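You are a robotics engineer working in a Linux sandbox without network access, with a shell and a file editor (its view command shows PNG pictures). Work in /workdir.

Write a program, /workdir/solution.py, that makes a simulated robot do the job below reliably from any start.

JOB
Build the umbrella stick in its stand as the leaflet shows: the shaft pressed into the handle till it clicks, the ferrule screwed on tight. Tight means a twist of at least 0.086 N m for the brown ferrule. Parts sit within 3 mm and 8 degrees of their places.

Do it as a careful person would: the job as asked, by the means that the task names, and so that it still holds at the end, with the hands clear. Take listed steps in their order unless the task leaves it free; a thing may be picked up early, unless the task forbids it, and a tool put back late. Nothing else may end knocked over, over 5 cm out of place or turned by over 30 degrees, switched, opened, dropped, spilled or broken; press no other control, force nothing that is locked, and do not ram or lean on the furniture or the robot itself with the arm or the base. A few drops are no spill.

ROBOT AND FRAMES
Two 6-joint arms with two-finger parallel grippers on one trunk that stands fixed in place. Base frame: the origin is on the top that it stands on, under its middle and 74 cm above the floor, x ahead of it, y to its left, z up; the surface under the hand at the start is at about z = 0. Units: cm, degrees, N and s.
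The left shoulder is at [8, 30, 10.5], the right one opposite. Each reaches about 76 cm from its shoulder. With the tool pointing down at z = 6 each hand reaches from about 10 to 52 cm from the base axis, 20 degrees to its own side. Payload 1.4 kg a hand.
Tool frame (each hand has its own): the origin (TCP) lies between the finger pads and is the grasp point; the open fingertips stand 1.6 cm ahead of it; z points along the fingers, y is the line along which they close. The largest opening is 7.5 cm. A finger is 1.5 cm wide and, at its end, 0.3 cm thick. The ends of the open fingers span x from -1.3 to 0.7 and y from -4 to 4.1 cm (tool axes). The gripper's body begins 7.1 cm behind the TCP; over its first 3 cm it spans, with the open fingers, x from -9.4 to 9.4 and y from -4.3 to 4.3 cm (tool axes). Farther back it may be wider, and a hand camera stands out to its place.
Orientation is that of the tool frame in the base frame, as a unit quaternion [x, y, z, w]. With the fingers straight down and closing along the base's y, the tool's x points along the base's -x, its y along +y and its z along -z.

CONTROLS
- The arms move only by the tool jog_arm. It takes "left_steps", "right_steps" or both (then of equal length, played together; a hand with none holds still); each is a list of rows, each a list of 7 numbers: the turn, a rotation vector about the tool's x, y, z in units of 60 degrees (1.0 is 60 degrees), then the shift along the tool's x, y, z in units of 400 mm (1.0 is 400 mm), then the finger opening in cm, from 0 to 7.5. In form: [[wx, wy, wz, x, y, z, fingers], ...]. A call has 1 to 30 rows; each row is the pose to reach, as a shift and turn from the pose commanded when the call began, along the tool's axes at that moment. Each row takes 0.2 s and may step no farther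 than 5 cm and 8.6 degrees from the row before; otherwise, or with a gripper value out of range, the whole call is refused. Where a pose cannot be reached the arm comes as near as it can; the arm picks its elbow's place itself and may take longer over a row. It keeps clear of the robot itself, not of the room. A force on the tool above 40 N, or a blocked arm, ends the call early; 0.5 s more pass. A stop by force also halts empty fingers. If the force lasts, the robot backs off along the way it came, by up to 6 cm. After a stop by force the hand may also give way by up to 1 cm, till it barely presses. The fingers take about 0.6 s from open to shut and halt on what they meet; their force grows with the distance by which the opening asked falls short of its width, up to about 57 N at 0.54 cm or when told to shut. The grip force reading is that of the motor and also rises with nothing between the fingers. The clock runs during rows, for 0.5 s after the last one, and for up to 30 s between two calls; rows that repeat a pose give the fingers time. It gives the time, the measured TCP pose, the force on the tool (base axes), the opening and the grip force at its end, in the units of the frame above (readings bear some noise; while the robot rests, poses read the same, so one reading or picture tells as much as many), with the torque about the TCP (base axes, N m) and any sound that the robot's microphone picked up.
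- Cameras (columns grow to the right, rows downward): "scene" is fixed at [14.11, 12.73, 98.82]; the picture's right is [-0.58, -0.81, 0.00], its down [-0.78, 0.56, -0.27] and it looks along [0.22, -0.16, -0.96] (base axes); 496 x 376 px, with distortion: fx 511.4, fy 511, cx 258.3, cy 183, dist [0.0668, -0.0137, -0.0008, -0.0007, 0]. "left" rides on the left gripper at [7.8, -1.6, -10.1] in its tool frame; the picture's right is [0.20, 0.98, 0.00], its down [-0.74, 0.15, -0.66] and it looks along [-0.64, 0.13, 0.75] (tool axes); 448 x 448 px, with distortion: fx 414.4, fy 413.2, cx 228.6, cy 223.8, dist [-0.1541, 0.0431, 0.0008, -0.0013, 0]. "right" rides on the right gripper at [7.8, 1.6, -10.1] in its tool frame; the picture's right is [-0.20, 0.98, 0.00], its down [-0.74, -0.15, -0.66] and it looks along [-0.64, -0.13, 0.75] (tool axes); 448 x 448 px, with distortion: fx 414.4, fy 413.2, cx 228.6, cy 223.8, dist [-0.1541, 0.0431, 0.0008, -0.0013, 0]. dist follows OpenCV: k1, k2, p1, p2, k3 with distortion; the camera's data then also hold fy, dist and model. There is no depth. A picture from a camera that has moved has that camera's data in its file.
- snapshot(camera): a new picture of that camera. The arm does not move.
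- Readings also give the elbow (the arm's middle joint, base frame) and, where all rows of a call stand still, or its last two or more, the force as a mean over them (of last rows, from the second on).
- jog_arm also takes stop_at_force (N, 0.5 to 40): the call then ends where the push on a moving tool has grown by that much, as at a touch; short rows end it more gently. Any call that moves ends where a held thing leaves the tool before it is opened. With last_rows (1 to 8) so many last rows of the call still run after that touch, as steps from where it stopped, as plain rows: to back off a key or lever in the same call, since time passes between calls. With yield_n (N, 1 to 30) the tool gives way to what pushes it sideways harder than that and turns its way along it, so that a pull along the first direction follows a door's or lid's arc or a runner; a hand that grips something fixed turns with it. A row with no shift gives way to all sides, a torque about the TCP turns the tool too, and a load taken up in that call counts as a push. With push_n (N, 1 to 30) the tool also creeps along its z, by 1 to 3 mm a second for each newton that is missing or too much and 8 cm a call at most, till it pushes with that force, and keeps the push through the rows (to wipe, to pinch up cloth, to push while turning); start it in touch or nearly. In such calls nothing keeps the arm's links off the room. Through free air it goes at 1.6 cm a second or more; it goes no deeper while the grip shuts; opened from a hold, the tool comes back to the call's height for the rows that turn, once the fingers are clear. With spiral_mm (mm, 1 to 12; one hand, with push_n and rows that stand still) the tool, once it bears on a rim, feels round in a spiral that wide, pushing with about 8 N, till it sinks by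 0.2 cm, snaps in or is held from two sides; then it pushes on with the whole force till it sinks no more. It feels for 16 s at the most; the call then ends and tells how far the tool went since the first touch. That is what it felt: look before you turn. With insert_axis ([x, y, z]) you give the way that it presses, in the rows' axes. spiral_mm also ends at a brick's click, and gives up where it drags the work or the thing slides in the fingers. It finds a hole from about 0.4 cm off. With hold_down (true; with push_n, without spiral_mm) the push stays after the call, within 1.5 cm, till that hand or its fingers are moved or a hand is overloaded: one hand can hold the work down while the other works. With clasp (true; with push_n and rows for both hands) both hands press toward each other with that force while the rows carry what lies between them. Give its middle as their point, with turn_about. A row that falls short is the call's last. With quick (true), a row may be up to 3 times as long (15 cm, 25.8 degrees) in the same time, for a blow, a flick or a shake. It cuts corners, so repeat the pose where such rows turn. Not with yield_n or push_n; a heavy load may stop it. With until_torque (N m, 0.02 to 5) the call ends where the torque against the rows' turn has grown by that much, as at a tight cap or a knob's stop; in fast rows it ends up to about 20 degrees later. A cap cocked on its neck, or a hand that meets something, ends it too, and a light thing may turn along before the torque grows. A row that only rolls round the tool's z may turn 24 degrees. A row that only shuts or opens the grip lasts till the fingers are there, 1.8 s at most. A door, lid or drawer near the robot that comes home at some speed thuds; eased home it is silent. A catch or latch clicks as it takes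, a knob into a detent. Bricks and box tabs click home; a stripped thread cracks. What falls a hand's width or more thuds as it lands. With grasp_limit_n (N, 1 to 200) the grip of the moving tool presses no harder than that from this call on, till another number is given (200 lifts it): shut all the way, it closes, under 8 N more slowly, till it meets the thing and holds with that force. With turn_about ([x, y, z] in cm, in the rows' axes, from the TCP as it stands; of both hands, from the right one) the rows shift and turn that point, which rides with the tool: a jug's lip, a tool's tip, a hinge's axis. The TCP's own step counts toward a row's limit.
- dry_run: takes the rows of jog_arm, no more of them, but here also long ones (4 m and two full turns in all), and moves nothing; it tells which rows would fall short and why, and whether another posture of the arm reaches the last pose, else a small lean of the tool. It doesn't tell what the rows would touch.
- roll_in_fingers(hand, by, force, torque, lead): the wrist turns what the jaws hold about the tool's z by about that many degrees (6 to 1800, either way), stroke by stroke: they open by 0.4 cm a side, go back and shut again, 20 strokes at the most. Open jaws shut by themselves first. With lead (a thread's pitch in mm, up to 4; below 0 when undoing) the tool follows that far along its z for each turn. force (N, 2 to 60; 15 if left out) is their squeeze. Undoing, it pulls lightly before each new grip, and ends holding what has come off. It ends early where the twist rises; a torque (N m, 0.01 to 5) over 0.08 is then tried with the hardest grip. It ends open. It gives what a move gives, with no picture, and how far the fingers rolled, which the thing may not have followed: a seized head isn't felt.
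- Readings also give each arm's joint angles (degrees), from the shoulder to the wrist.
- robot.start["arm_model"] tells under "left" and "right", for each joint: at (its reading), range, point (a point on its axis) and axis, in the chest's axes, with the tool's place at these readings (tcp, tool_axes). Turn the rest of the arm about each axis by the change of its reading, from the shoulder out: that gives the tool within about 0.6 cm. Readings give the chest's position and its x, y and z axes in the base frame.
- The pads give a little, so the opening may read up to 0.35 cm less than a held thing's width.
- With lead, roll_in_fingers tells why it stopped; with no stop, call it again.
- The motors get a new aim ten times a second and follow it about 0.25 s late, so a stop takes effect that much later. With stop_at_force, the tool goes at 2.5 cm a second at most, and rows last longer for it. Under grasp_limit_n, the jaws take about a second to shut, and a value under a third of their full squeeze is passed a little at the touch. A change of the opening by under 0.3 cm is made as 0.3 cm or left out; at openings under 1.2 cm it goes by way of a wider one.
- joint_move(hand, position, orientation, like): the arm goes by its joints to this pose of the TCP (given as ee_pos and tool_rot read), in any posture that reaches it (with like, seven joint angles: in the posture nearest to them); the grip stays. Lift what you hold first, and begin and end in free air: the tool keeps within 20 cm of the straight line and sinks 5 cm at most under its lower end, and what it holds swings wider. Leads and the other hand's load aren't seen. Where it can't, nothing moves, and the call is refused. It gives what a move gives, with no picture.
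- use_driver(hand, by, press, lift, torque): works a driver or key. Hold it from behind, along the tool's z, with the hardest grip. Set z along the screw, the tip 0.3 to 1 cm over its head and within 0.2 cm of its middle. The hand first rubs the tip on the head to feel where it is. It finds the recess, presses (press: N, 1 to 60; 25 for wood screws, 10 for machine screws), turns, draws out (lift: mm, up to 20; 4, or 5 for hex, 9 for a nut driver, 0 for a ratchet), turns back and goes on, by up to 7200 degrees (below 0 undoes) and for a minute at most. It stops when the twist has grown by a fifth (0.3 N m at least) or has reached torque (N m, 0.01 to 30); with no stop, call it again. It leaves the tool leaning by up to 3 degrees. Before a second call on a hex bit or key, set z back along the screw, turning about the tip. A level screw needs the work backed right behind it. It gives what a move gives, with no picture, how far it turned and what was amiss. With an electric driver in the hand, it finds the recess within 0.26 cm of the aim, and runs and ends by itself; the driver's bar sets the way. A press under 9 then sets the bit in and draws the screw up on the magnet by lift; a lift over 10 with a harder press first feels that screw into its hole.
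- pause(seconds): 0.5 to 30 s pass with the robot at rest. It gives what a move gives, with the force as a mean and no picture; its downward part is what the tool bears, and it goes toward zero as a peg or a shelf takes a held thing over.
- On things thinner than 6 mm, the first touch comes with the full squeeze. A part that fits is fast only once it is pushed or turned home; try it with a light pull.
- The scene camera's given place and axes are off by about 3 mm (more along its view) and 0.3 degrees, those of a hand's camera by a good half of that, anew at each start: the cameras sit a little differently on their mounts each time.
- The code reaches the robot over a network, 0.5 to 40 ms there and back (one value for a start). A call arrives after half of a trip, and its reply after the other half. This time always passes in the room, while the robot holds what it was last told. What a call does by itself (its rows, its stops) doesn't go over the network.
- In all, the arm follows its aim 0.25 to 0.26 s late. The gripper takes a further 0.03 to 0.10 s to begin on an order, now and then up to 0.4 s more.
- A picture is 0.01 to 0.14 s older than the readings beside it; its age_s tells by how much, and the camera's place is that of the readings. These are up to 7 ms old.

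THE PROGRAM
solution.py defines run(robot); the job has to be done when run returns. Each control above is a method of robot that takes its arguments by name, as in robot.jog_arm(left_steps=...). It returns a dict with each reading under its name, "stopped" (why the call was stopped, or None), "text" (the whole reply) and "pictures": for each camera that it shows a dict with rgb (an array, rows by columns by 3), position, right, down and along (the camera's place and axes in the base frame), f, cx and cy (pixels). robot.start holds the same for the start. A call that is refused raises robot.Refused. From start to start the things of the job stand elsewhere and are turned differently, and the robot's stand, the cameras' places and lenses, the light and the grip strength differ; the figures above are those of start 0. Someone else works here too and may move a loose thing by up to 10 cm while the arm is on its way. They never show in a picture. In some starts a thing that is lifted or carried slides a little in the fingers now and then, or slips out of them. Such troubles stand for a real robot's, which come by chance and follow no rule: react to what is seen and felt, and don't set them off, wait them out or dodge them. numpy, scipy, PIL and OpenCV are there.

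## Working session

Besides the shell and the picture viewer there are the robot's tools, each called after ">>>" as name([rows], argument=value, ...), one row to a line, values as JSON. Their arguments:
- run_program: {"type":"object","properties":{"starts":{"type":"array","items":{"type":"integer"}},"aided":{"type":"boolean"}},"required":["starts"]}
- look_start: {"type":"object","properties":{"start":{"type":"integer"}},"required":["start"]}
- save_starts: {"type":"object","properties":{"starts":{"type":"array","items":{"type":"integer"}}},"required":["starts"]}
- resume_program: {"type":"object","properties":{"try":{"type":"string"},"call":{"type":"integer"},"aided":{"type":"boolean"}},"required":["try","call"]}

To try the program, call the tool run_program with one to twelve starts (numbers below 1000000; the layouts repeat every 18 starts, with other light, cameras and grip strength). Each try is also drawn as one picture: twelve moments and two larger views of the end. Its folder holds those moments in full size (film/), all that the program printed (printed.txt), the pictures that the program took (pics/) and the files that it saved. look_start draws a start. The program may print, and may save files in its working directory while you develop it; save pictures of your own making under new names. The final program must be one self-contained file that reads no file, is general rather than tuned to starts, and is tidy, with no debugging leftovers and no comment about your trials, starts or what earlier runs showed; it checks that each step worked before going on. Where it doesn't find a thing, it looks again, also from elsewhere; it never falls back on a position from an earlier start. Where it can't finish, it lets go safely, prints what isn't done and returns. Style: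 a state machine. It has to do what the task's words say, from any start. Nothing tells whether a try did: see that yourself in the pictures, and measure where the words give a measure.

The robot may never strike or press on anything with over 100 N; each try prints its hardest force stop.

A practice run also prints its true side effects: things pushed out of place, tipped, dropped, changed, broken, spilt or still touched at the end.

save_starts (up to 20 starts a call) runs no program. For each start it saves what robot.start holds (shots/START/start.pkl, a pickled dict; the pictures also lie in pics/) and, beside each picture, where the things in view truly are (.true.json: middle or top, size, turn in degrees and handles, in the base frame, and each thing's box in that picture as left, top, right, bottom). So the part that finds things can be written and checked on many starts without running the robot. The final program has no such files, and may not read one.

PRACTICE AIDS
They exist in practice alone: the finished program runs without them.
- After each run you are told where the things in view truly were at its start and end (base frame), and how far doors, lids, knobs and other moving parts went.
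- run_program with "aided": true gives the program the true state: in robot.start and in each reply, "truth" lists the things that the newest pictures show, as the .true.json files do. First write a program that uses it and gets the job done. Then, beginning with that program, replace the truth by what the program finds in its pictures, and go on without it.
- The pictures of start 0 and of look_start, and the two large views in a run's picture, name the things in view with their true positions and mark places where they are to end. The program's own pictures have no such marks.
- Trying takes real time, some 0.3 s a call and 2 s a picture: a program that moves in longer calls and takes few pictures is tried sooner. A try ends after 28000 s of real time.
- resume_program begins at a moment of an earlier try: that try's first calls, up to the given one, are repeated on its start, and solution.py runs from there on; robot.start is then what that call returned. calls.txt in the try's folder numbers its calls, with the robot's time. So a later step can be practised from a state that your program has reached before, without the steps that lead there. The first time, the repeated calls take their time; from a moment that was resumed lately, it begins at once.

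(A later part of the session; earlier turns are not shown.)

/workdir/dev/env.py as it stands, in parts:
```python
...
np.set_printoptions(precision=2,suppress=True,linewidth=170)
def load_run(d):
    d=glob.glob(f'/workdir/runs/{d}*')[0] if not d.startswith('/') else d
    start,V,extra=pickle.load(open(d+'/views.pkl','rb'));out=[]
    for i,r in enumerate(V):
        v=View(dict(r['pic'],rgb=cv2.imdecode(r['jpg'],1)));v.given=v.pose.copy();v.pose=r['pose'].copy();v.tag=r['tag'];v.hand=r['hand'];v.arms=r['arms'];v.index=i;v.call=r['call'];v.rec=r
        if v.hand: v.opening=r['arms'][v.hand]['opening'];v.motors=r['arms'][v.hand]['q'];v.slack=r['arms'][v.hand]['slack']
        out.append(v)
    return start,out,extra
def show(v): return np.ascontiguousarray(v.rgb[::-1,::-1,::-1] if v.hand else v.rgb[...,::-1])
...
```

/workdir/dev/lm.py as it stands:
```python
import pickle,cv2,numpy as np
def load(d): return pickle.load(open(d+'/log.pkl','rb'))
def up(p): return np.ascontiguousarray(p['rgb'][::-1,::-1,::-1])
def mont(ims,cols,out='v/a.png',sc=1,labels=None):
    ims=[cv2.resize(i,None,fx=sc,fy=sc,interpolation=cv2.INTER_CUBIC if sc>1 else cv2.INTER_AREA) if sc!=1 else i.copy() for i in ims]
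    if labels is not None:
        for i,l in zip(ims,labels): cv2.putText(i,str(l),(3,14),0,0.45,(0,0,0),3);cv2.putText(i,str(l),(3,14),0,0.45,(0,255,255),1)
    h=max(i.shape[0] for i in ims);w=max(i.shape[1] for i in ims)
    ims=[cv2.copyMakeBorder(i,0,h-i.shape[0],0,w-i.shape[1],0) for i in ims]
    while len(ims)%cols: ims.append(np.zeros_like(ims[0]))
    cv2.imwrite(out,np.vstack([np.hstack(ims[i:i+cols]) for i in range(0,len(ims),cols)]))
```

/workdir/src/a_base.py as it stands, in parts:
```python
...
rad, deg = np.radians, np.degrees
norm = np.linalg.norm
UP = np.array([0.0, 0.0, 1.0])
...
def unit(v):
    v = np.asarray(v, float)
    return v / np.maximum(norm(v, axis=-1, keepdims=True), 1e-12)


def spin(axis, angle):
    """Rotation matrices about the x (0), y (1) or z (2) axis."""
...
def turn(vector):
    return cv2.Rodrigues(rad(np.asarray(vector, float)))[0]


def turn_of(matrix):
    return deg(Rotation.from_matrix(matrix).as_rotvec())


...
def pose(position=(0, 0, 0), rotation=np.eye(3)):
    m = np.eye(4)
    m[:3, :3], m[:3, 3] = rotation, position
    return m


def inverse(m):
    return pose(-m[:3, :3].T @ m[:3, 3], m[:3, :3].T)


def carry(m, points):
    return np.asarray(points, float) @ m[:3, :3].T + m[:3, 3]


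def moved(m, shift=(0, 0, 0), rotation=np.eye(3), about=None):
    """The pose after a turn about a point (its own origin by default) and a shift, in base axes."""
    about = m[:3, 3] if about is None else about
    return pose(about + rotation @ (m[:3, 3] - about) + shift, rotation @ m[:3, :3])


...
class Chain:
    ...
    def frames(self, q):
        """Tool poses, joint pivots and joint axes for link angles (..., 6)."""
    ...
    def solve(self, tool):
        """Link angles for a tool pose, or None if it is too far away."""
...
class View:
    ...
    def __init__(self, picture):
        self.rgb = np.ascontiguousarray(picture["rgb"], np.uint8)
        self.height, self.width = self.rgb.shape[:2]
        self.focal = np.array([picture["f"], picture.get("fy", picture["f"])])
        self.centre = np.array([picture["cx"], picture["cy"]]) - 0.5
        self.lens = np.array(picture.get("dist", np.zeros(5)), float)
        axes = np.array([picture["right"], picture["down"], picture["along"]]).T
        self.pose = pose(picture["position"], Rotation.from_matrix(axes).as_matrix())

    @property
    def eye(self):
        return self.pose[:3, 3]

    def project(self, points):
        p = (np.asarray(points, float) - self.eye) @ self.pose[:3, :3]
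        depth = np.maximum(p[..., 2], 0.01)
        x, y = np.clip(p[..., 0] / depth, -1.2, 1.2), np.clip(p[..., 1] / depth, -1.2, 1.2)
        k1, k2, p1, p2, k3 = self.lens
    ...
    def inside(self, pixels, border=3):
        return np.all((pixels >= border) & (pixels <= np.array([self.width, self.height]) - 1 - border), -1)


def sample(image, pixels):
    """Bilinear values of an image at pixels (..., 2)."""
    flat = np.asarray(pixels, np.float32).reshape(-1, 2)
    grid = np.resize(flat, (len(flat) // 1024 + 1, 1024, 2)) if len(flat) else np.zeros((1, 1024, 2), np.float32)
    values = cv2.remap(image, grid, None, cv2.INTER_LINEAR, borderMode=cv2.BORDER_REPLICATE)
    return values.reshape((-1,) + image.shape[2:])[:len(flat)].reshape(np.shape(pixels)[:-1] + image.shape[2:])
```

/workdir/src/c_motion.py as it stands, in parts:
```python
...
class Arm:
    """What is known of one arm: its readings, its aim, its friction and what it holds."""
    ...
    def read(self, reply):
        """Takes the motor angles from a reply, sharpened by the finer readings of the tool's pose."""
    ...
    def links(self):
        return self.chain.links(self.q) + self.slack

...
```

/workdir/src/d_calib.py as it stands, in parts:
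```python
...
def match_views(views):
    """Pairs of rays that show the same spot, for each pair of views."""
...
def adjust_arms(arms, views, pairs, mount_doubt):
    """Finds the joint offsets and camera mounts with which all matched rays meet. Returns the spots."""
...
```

View /workdir/v/a.png

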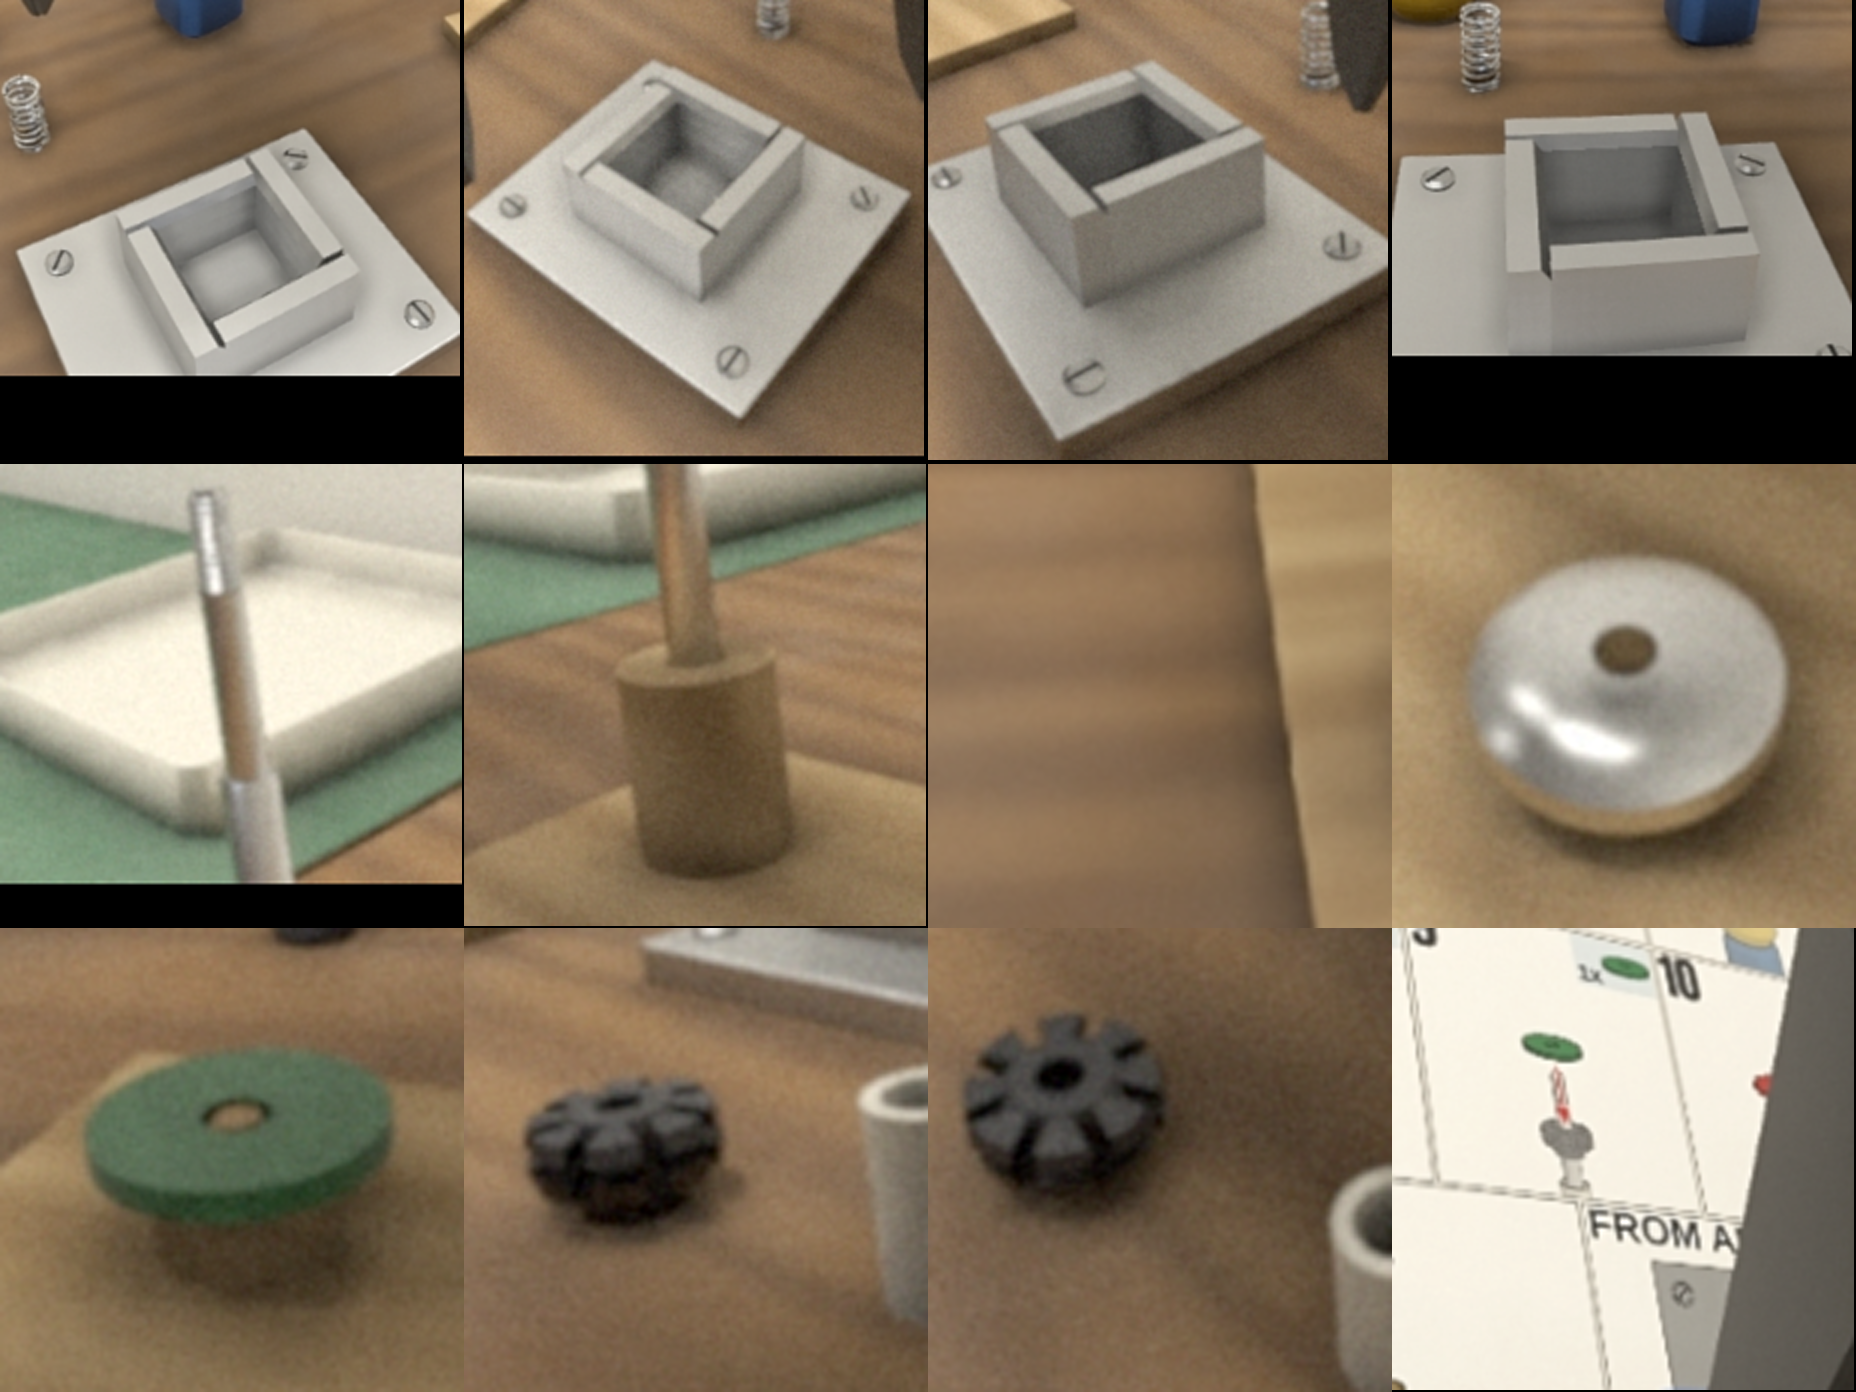

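```bash
cd /workdir; cat > src/b_shapes.py <<'E'


# ------------------------------------------------------------------------------------ shapes

def circle(radius, z, corners=32):
    angles = np.arange(corners) * 2 * np.pi / corners
    return np.c_[radius * np.cos(angles), radius * np.sin(angles), np.full(corners, z)]


def oblong(half_x, half_y, z, rounding=0.0, corners=4):
    """A level rectangle with rounded corners."""
    per = corners // 4
    angles = rad(np.repeat([0, 90, 180, 270], per) + np.tile(np.linspace(0, 90, per) if per > 1 else 45, 4))
    signs = np.repeat([(1, 1), (-1, 1), (-1, -1), (1, -1)], per, 0)
    flat = signs * (half_x - rounding, half_y - rounding) + rounding * np.c_[np.cos(angles), np.sin(angles)]
    return np.c_[flat, np.full(corners, z)]


def lathe(*profile, corners=32):
    """A round solid; its profile of (radius, height) runs outward, up and inward again."""
    return np.array([circle(radius, z, corners) for radius, z in profile])


def block(half_x, half_y, bottom, top):
    return np.array([oblong(0, 0, bottom), oblong(half_x, half_y, bottom), oblong(half_x, half_y, top), oblong(0, 0, top)])


def blocked(eye, points, quads):
    """Which points lie hidden from the eye behind one of some flat four-sided faces."""
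    corners, sights = quads - eye, points - eye
    normals = np.cross(corners[:, 2] - corners[:, 0], corners[:, 3] - corners[:, 1])
    heights = np.sum(normals * corners.mean(1), 1)
    front = heights < -1e-9
    corners, normals, heights = corners[front], normals[front], heights[front]
    hit = sights @ normals.T * (1 - 0.06 / norm(sights, axis=1, keepdims=True)) < heights
    for k in range(4):
        hit &= sights @ np.cross(corners[:, k - 1], corners[:, k]).T <= 1e-9
    return hit.any(1)


class Shape:
    """A surface made of lofts; a loft is a closed run of rings (rings, corners, 3)."""

    def __init__(self, *lofts):
        quads, edges = [], []
        for a in lofts:
            b, d = np.roll(a, -1, 1), np.roll(a, -1, 0)
            c = np.roll(b, -1, 0)
            normals = unit(np.cross(c - a, d - b))
            quads.append(np.stack([a, b, c, d], 2).reshape(-1, 4, 3))
            edges.append(np.stack([a, b, normals, np.roll(normals, 1, 0)], 2).reshape(-1, 4, 3))
            edges.append(np.stack([a, d, normals, np.roll(normals, 1, 1)], 2).reshape(-1, 4, 3))
        quads, edges = np.concatenate(quads), np.concatenate(edges)
        self.quads = quads[norm(np.cross(quads[:, 2] - quads[:, 0], quads[:, 3] - quads[:, 1]), axis=1) > 1e-6]
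        self.edges = edges[(norm(edges[:, 1] - edges[:, 0], axis=1) > 1e-6) & (norm(edges[:, 2:], axis=2).min(1) > 0.5)]
        self.points = self.quads.reshape(-1, 3)
        self.height = self.points[:, 2].max()
        self.radius = norm(self.points[:, :2], axis=1).max()
        self.middle = UP * self.height / 2

    def outline(self, eye, spacing):
        """Points on the rims and creases that show from an eye, their tangents, and their outward directions."""
        a, b, one, two = self.edges.transpose(1, 0, 2)
        facing = np.sum(one * (eye - a), 1) > 0, np.sum(two * (eye - a), 1) > 0
        rim = facing[0] != facing[1]
        chosen = np.flatnonzero(rim | facing[0] & (np.sum(one * two, 1) < 0.77))
        lengths = norm(np.cross((b - a)[chosen], unit(eye - a[chosen])), axis=1)
        ends = np.cumsum(lengths)
        marks = np.linspace(0, ends[-1], int(np.clip(ends[-1] / spacing, 24, 500)), endpoint=False) + 1e-4
        k = np.searchsorted(ends, marks)
        share, k = ((ends[k] - marks) / lengths[k])[:, None], chosen[k]
        points, outward = a[k] + share * (b - a)[k], unit(one[k] + two[k])
        seen = ~blocked(eye, points + 0.02 * outward, self.quads)
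        return points[seen], unit(b - a)[k][seen], outward[seen], rim[k][seen]

    def skin(self, eye, count):
        """Points spread over the surface that shows from an eye."""
        q, random = self.quads, np.random.default_rng(0)
        areas = np.maximum(np.sum(np.cross(q[:, 2] - q[:, 0], q[:, 3] - q[:, 1]) * unit(eye - q[:, 0]), 1), 0)
        q = q[np.searchsorted(np.cumsum(areas), (np.arange(count) + 0.5) / count * areas.sum())]
        u, v = random.random((2, count, 1))
        points = (1 - v) * (q[:, 0] + u * (q[:, 1] - q[:, 0])) + v * (q[:, 3] + u * (q[:, 2] - q[:, 3]))
        return points[~blocked(eye, points, self.quads)]


def finger_quads(opening, margin=0.1):
    """The faces of a gripper's fingers and body in its tool frame, a little too large."""
    rings = [oblong((front - back) / 2 + margin, thick / 2 + margin, z) + [(front + back) / 2, (opening + thick) / 2, 0]
             for z, back, front, thick in ((-7.2, -9.4, 0.9, 2.6), (-5.5, -9.0, 0.9, 2.5), (-3.9, -5.6, 0.8, 1.85),
                                           (0.1, -1.8, 0.7, 0.55), (1.6 + margin, -0.45, 0.7, 0.3))]
    finger = np.array([rings[0].mean(0) + 0 * rings[0], *rings, rings[-1].mean(0) + 0 * rings[0]])
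    other = (finger * [1, -1, 1])[:, ::-1]
    return Shape(finger, other, block(5.2, 4.4, -10, -6.9) - [4.3, 0, 0], block(3, 3, -20, -10) - [4.4, 0, 0]).quads


def pegs(*places):
    return [lathe((0, 0.9), (0.35, 0.9), (0.35, 2.1), (0, 2.1), corners=12) + [x, y, 0] for x, y in places]


SHAPES = {
    "stand": Shape(block(4.5, 4.5, 0, 0.8),
                   np.array([oblong(h, h, z) for h, z in ((2.4, 0.8), (2.4, 3.2), (1.75, 3.2), (1.55, 2.95), (1.55, 0.8))])),
    "board": Shape(block(10, 6.25, 0, 0.9)),
    "handle": Shape(np.array([oblong(0, 0, 0, 0, 32), oblong(1.35, 1.35, 0, 0.5, 32), oblong(1.5, 1.5, 0.3, 0.6, 32),
                              oblong(1.5, 1.5, 5.0, 0.6, 32), oblong(1.3, 1.3, 5.6, 0.5, 32),
                              circle(0.43, 5.6), circle(0.43, 2.6), circle(0, 2.6)])),
    "shaft": Shape(lathe((0, 0), (0.4, 0), (0.4, 13.5), (0.3, 13.5), (0.3, 17.5), (0, 17.5), corners=24)),
    "cup": Shape(lathe((0.44, 0), (1.2, 0), (1.6, 0.4), (1.82, 1.0), (1.9, 1.8), (1.7, 1.8), (1.62, 1.0), (1.45, 0.5),
                       (1.15, 0.25), (0.44, 0.25))),
    "spring": Shape(lathe((0, 0), (0.6, 0), (0.6, 2.6), (0, 2.6))),
    "runner": Shape(lathe((0.45, 0), (0.65, 0), (0.65, 0.4), (0.58, 0.5), (0.58, 1.4), (0.68, 1.5), (0.68, 3.4),
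                          (1.15, 3.5), (1.15, 4.2), (0.7, 4.4), (0.45, 4.4))),
    "sleeve": Shape(lathe((0.45, 0), (0.7, 0), (0.7, 2.2), (0.45, 2.2))),
    "notch": Shape(lathe((0.34, 0), (0.75, 0), (0.75, 0.4), (1.2, 0.5), (1.2, 1.1), (0.7, 1.3), (0.34, 1.3))),
    "washer": Shape(lathe((0.34, 0), (1.4, 0), (1.4, 0.3), (0.34, 0.3))),
    "rosette": Shape(lathe((0.34, 0), (1.85, 0), (1.85, 0.3), (0.34, 0.3))),
    "cap": Shape(lathe((0.34, 0), (1.6, 0), (1.6, 0.25), (1.3, 0.52), (0.8, 0.73), (0.34, 0.8))),
    "ferrule": Shape(lathe((0, 0), (0.8, 0), (0.8, 1.8), (0.7, 2.8), (0.45, 3.7), (0.3, 3.8), (0, 3.8))),
}
E
cat > src/e_fit.py <<'E'


# ------------------------------------------------------------------- fitting shapes to pictures

class Thing:
    """Something with a known shape; its place is in the base frame, or in the tool frame of its holder."""

    def __init__(self, name, place=None, holder=None):
        self.name, self.shape = name, SHAPES[name]
        self.place, self.holder = place, holder

    def frame(self, view):
        return view.tools[self.holder.hand] if self.holder else np.eye(4)

    def seen_at(self, view):
        return self.frame(view) @ self.place


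def gradients(view):
    if view.slopes is None:
        smooth = cv2.GaussianBlur(np.sqrt(view.rgb.astype(np.float32) + 12) * 20, (0, 0), 0.7)
        view.slopes = cv2.Scharr(smooth, -1, 1, 0) / 32, cv2.Scharr(smooth, -1, 0, 1) / 32
        view.grain = max(float(np.percentile(norm(view.slopes[0], axis=2), 45)), 0.6)
    return view.slopes


def in_sight(view, points, screens=()):
    """Which points lie in the picture and behind no hand and no other thing."""
    quads = [carry(view.tools[hand], finger_quads(opening)) for hand, opening in view.openings.items()]
    quads += [carry(thing.seen_at(view), thing.shape.quads) for thing in screens]
    return view.inside(view.project(points)) & ~blocked(view.eye, points, np.concatenate(quads))


def contour(view, thing, screens=(), spacing=2.5):
    """The edges that a thing should show: points, pixels, outward normals, and which are rims."""
    place = thing.seen_at(view)
    eye = carry(inverse(place), view.eye)
    points, tangents, outward, rim = thing.shape.outline(eye, spacing * norm(eye - thing.shape.middle) / view.focal[0])
    points, tangents, outward = carry(place, points), tangents @ place[:3, :3].T, outward @ place[:3, :3].T
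    pixels = view.project(points)
    normals = unit(view.project(points + 0.01 * tangents) - pixels)[:, ::-1] * [1, -1]
    normals *= np.where(np.sum(normals * (view.project(points + 0.01 * outward) - pixels), 1) < 0, -1, 1)[:, None]
    seen = in_sight(view, points, screens)
    return points[seen], pixels[seen], normals[seen], rim[seen]


def edge_peaks(view, pixels, normals, reach):
    """Offsets and strengths (n, k) of the edges that the picture has along each normal."""
    offsets = np.arange(-reach, reach + 0.1, 0.5)
    along = normals[:, None, None, ::-1] * [1, -1] * np.array([-1.3, 0, 1.3])[:, None]
    spots = pixels[:, None, None] + normals[:, None, None] * offsets[:, None, None] + along
    dx, dy = (sample(slope, spots).mean(2) for slope in gradients(view))
    across = norm(dx * normals[:, None, :1] + dy * normals[:, None, 1:], axis=2)
    lengthwise = norm(dy * normals[:, None, :1] - dx * normals[:, None, 1:], axis=2)
    before, here, after = across[:, :-2], across[:, 1:-1], across[:, 2:]
    finer = 0.25 * (after - before) / np.maximum(2 * here - before - after, 1e-6)
    clean = np.maximum(here - 0.8 * lengthwise[:, 1:-1] - view.grain, 0)
    return offsets[1:-1] + np.clip(finer, -0.3, 0.3), (here > before) * (here >= after) * clean / (clean + 4 * view.grain)


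def fit(views, doubts, screens=(), spreads=(3.0, 2.0, 1.4, 1.0, 0.8)):
    """Moves things and cameras until the things' edges lie on those in the pictures.

    `doubts` gives, for each thing and view, how far it may shift along and turn about each axis.
    Returns for each thing and view the share of its edges that were found, and their number.
    """
    things = [item for item in doubts if isinstance(item, Thing)]
    items = things + list(views)
    doubt = np.concatenate([np.broadcast_to(doubts.get(item, 1e-4), 6) for item in items])
    total, support = np.zeros(len(doubt)), {}
    for spread in spreads:
        rows, offsets, strengths = [], [], []
        for (j, view), (i, thing) in itertools.product(enumerate(views, len(things)), enumerate(things)):
            others = [other for other in (*things, *screens) if other is not thing]
            points, pixels, normals, rim = contour(view, thing, others)
            support[thing, view] = 0.0, len(points)
            if len(points) < 6:
                continue
            offset, strength = edge_peaks(view, pixels, normals, 2 * spread + 1.5)
            pull = np.stack([np.sum((view.project(points + 0.01 * e) - pixels) * normals, 1) / 0.01 for e in np.eye(3)], 1)
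            row, axes = np.zeros((len(points), len(doubt))), thing.frame(view)[:3, :3]
            arms = points - carry(thing.seen_at(view), thing.shape.middle)
            row[:, 6 * i:6 * i + 6] = np.c_[pull @ axes, rad(np.cross(arms, pull)) @ axes]
            if thing.holder is None or thing.holder is not view.arm:
                row[:, 6 * j:6 * j + 6] = -np.c_[pull, rad(np.cross(points - view.eye, pull))]
            rows.append(row), offsets.append(offset), strengths.append(strength)
            support[thing, view] = np.mean(np.max(strength * (abs(offset) < 1.3), 1)[rim]) if rim.any() else 0.0, len(points)
        if not rows:
            break
        rows, offsets, strengths = map(np.concatenate, (rows, offsets, strengths))
        step = np.zeros(len(doubt))
        for _ in range(5):
            weights = strengths ** 2 * np.exp(-0.5 * ((offsets - (rows @ step)[:, None]) / spread) ** 2)
            sums = weights.sum(1) + 1e-9
            weighted = rows * (sums / (sums + 0.15))[:, None]
            step = np.linalg.solve(weighted.T @ rows + np.diag(doubt ** -2.0),
                                   weighted.T @ ((weights * offsets).sum(1) / sums) - total / doubt ** 2)
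        total += step
        for item, change in zip(items, step.reshape(-1, 6)):
            if isinstance(item, Thing):
                item.place = moved(item.place, change[:3], turn(change[3:]), carry(item.place, item.shape.middle))
            else:
                item.correct(change)
    return support
E
python3 - <<'E'
s=open('/workdir/src/a_base.py').read()
s=s.replace("""        self.pose = pose(picture["position"], Rotation.from_matrix(axes).as_matrix())
""","""        self.pose = pose(picture["position"], Rotation.from_matrix(axes).as_matrix())
        self.arm, self.tools, self.openings = None, {}, {}
        self.slopes = self.grain = None

    def correct(self, change):
        \"\"\"Shifts and turns the camera, and with it the hand that it rides on.\"\"\"
        before, self.pose = self.pose, moved(self.pose, change[:3], turn(change[3:]))
        if self.arm:
            self.tools[self.arm.hand] = self.pose @ inverse(before) @ self.tools[self.arm.hand]
""")
open('/workdir/src/a_base.py','w').write(s)
s=open('/workdir/dev/env.py').read()
s=s.replace("        if v.hand: v.opening","""        v.tools={h:a['tool'].copy() for h,a in r['arms'].items()};v.openings={h:a['opening'] for h,a in r['arms'].items()};v.arm=ARMS.get(v.hand)
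        if v.hand: v.opening""")
s=s.replace("def load_run(d):","""class FakeArm:
    def __init__(s,h): s.hand=h
ARMS={h:FakeArm(h) for h in('left','right')}
NAMES=dict(handle='square blue handle',cup='yellow tip cup',spring='buffer spring',runner='slim runner',sleeve='white stop sleeve',notch='top notch',washer='green felt washer',rosette='red rosette',cap='silver top cap',shaft='short shaft',ferrule='brown ferrule')
def true_thing(T,n):
    t=T[NAMES[n]];return Thing(n,pose([*t['centre'][:2],t['foot_top_z'][0]],spin(2,t['yaw'])))
def overlay(v,things,size=420,centre=None,half=None,screens=(),gam=.7,dots=True):
    C=[contour(v,t,[o for o in (*things,*screens) if o is not t],3.5) for t in things]
    px=v.project(carry(things[0].seen_at(v),things[0].shape.points))
    c=(px.min(0)+px.max(0))/2 if centre is None else v.project(centre);h=half or max(np.ptp(px,axis=0).max()*.62,14);k=size/(2*h)*(-1 if v.hand else 1)
    M=np.array([[k,0,size/2-k*c[0]],[0,k,size/2-k*c[1]]]);im=cv2.warpAffine(np.ascontiguousarray(v.rgb[...,::-1]),M,(size,size),flags=cv2.INTER_CUBIC);im=(255*(im/255.)**gam).astype(np.uint8)
    if dots:
      for P,p,n,rim in C:
        for a,r in zip(p*k+M[:,2],rim): cv2.circle(im,tuple((a*16).astype(int)),16,(0,255,0) if r else (255,0,255),-1,cv2.LINE_AA,4)
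    return im
def load_run(d):""")
open('/workdir/dev/env.py','w').write(s)
E
cat > /tmp/a.py <<'E'
import sys;sys.path.insert(0,'/workdir/dev')
from env import *
s,V,T=load_run('009_start1')
ims=[];L=[]
inv={v:k for k,v in NAMES.items()}
for v in V:
    if v.tag in inv and v.index not in (31,32):
        t=true_thing(T,inv[v.tag]);p0=t.place[:3,3].copy();t0=time.time()
        t.place[:3,3]+=[.3,-.5,-.4] if v.index!=21 else 0
        sup=fit([v],{t:[1,1,1,.01,.01,5]},spreads=(14,10,7,5,3,2,1.4,1,.8))
        ims.append(overlay(v,[t],300));L.append(f'{v.index} {sup[t,v][0]:.2f}');print(v.index,t.name,t.place[:3,3]-p0,round(time.time()-t0,2))
mont(ims,6,'v/a.png',1,L)
E
python3 /tmp/a.py
```

```text
17 cup [ 0.26 -0.86 -0.82] 0.11
18 cup [ 0.33 -0.86 -0.84] 0.08
19 spring [ 0.7  -0.96 -1.46] 0.07
20 spring [ 1.   -0.87 -1.19] 0.07
21 rosette [ 0.24 -0.16 -0.1 ] 0.08
25 handle [ 0.13 -0.67 -0.99] 0.1
26 handle [ 0.13 -0.64 -0.82] 0.09
27 runner [-0.5  -0.89  1.44] 0.09
28 runner [ 1.16 -0.66 -1.02] 0.1
29 sleeve [-0.02 -0.26 -0.4 ] 0.09
30 sleeve [ 0.2  -0.31 -0.38] 0.08
33 washer [-0.14 -0.54 -0.7 ] 0.09
34 washer [ 0.08 -0.44 -0.67] 0.07
35 cap [-0.35 -0.26 -0.19] 0.09
36 shaft [ 0.99 -0.15 -0.95] 0.08
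37 shaft [ 3.31  3.45 -3.33] 0.1
38 shaft [ 1.38  0.5  -2.22] 0.09
39 ferrule [-0.41 -0.73 -0.64] 0.07
40 ferrule [-0.22 -0.69 -0.72] 0.08
```

View /workdir/v/a.png

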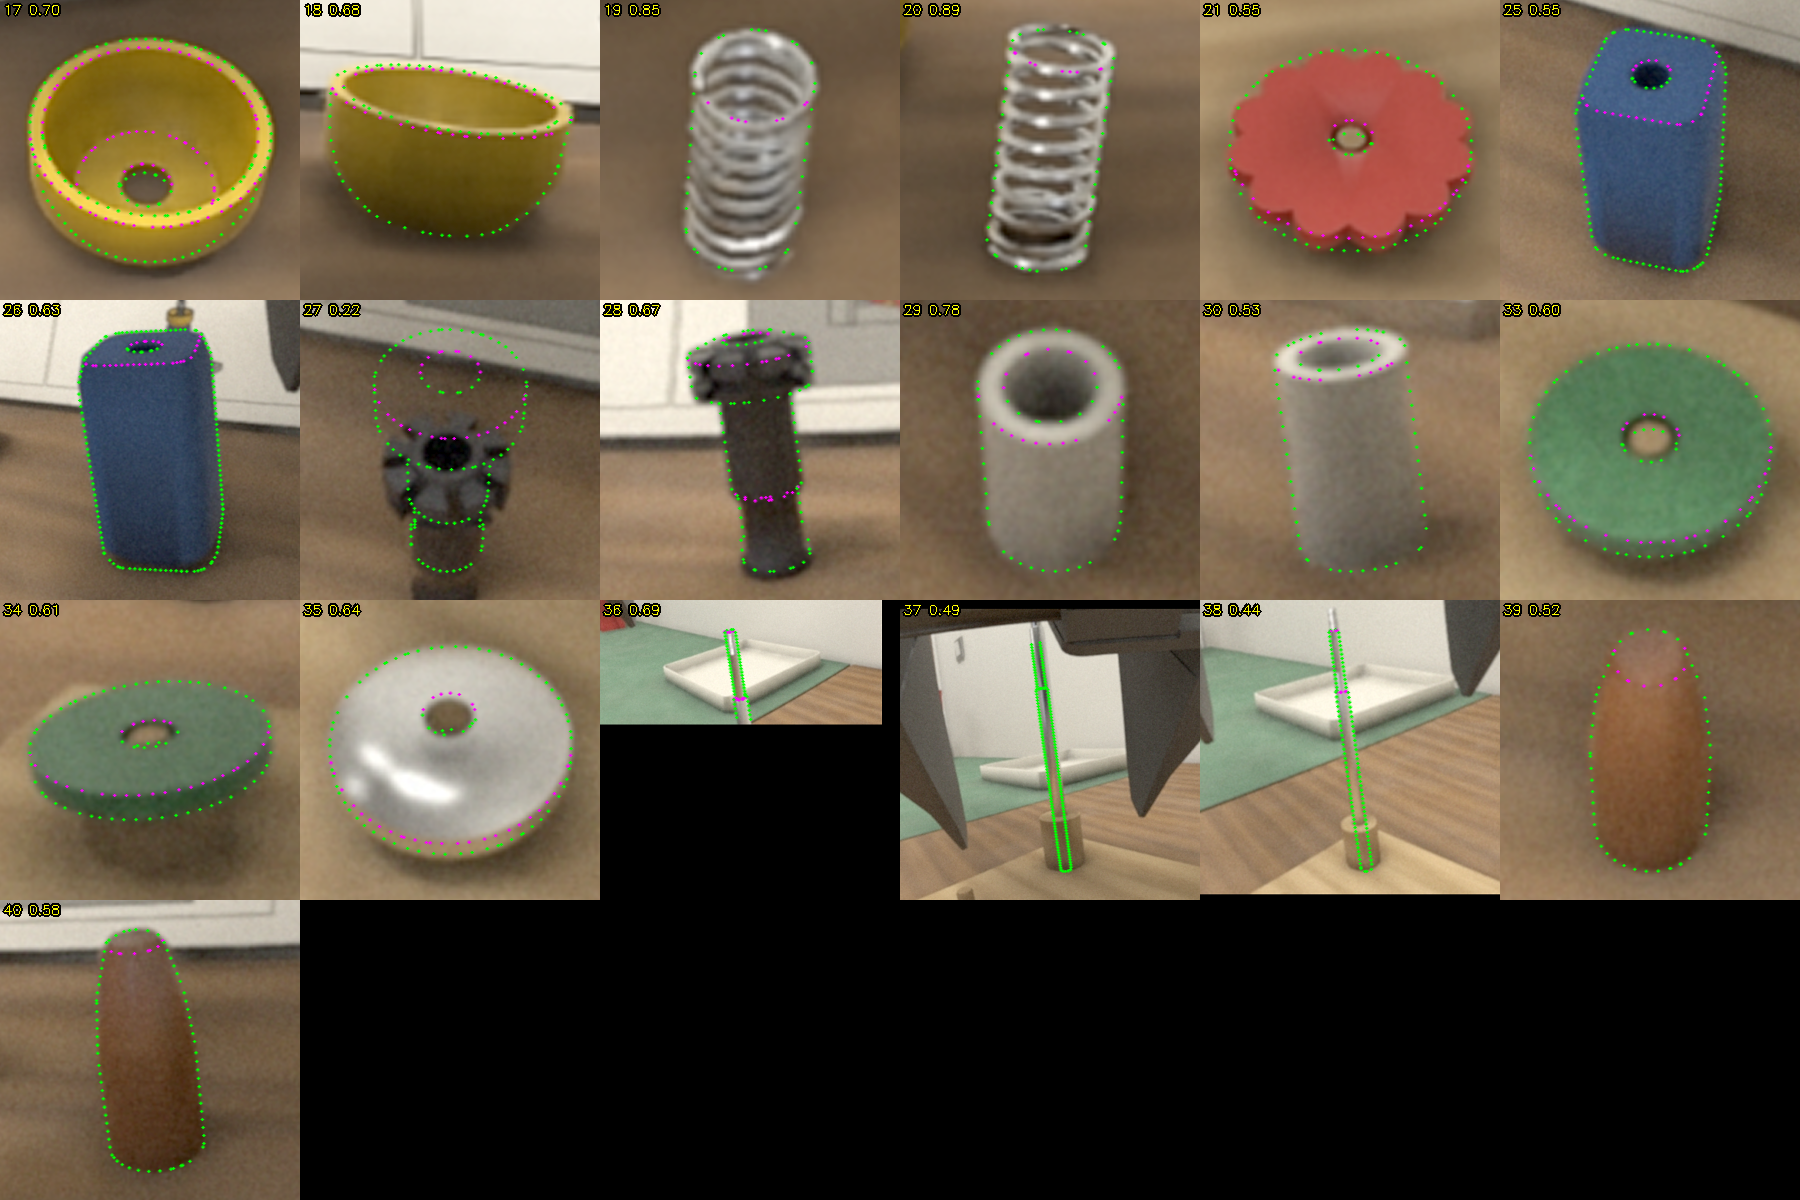

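```bash
cd /workdir; cat >> dev/env.py <<'E'
def recal(start,V,**kw):
    arms=[Arm(h,start) for h in('left','right')];A={a.hand:a for a in arms};C=[v for v in V if v.tag=='cal']
    for v in V:
        if v.hand:
            v.arm=A[v.hand]
            if v.arm.mount is None: v.arm.mount=v.arms[v.hand]['mount']
    return arms,C
def repose(arms,V):
    for v in V:
        v.tools={a.hand:a.chain.frames(a.chain.links(v.arms[a.hand]['q'])+v.arms[a.hand]['slack'])[0] for a in arms}
        if v.hand: v.pose=v.tools[v.hand]@v.arm.mount
def procr(A,B):
    a,b=A.mean(0),B.mean(0);R=Rotation.align_vectors(B-b,A-a)[0].as_matrix();return pose(b-R@a,R)
E
cat > /tmp/a.py <<'E'
import sys;sys.path.insert(0,'/workdir/dev')
from env import *
for d in ('009_start1','009_start2'):
    s,V,T=load_run(d);arms,C=recal(s,V);pairs=match_views(C);adjust_arms(arms,C,pairs,.17);repose(arms,V)
    pickle.dump(pairs,open(f'/tmp/{d}.pairs','wb'))
    for a in arms:
        print(d,a.hand,a.chain.offset,a.mount[:3,3])
        W=[v for v in V if v.arm is a and v.hand];P=[];Q=[]
        for n in('handle','cup','washer','rosette','cap','sleeve','ferrule'):
            t=true_thing(T,n);p0=t.place[:3,3].copy()
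            if d[-1]=='1': t.place[:3,3]+=np.array([0,-.019,-.021])*(p0[0]-8)
            U=[v for v in W if len(contour(v,t)[0])>20 and norm(v.eye-p0)<38]
            if len(U)<3: continue
            sup=fit(U,{t:[1,1,1,.01,.01,5]},spreads=(10,7,5,3,2,1.4,1,.8));sup=[sup[t,v][0] for v in U]
            print('  ',n,p0,t.place[:3,3]-p0,len(U),np.median(sup).round(2));P.append(t.place[:3,3]);Q.append(p0)
        P,Q=np.array(P),np.array(Q);M=procr(P,Q);print('  rigid',M[:3,3],turn_of(M[:3,:3]),'res',(carry(M,P)-Q).ravel())
E
python3 /tmp/a.py
```

```text
009_start1 left [ 1.24  0.4  -0.14 -2.1   0.87  2.63] [  7.69  -1.59 -10.08]
   handle [46.9 -0.4  0. ] [-0.12 -0.7  -0.64] 10 0.61
   cup [49.1  9.6  0. ] [ 0.24 -0.84 -0.84] 9 0.73
   washer [ 37.4 -11.1   1.9] [-0.12 -0.6  -0.49] 3 0.76
  rigid [-0.02 -0.06  0.34] [ 0.73 -0.42  1.  ] res [-0.12  0.06  0.04  0.07 -0.04 -0.02  0.05 -0.02 -0.02]
009_start1 right [-0.8   0.24  0.19  0.4   1.02  2.56] [  7.63   1.5  -10.04]
   handle [46.9 -0.4  0. ] [ 0.04 -0.7  -0.8 ] 16 0.45
   cup [49.1  9.6  0. ] [ 0.06 -0.93 -0.82] 7 0.52
   washer [ 37.4 -11.1   1.9] [-0.25 -0.58 -0.49] 5 0.48
   sleeve [25.6 -3.3  0. ] [-0.11 -0.3  -0.31] 4 0.66
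   ferrule [ 46.1 -14.    0. ] [-0.41 -0.72 -0.6 ] 7 0.5
  rigid [ 0.05 -0.25 -0.15] [ 0.4  -1.1   1.25] res [ 0.11  0.08 -0.05 -0.08 -0.1   0.03  0.01 -0.02 -0.    0.01  0.01  0.   -0.05  0.03  0.03]
009_start2 left [ 0.87  0.63 -1.03 -0.67  0.19  0.59] [ 7.82 -1.63 -9.94]
   handle [43.3 13.5  0. ] [ 0.16 -0.48 -0.49] 6 0.38
   cup [46.5  2.2  0. ] [-0.01 -0.64 -0.53] 6 0.64
   ferrule [21.9  4.5  0. ] [-0.   -0.21  0.05] 4 0.74
  rigid [ 0.06 -0.14 -0.6 ] [ 0.19 -1.38  0.9 ] res [ 0.01  0.06 -0.    0.02 -0.05  0.   -0.02 -0.01 -0.  ]
009_start2 right [-1.11  0.15 -0.08  1.03 -0.62 -2.67] [  7.86   1.68 -10.09]
   handle [43.3 13.5  0. ] [ 0.1  -0.57 -0.41] 6 0.64
   cup [46.5  2.2  0. ] [-0.01 -0.63 -0.5 ] 11 0.69
   washer [41.5 -7.5  1.9] [-0.28 -0.66 -0.34] 8 0.7
   cap [ 28.5 -13.5   1.9] [-0.32 -0.45 -0.07] 4 0.63
   sleeve [ 50.  -20.1   0. ] [-0.47 -0.74 -0.5 ] 3 0.85
  rigid [ 0.13 -0.07 -0.49] [ 0.07 -1.19  0.93] res [ 0.01  0.07  0.01  0.08  0.05 -0.02 -0.07 -0.06  0.01 -0.01 -0.06  0.01 -0.01 -0.    0.01]
```

```bash
cd /workdir; python3 - <<'E'
import sys;sys.path.insert(0,'dev')
from env import *
ims=[show(load_run(d)[1][0]) for d in('009_start1','009_start2')]
for n in (3,5,7,9,11,13,14,25,32,1004): ims.append(pickle.load(open(f'shots/{n}/start.pkl','rb'))['pictures']['scene']['rgb'][...,::-1])
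mont(ims,4,'v/a.png',1,[1,2,3,5,7,9,11,13,14,25,32,1004])
E
```

```text
(no output)
```

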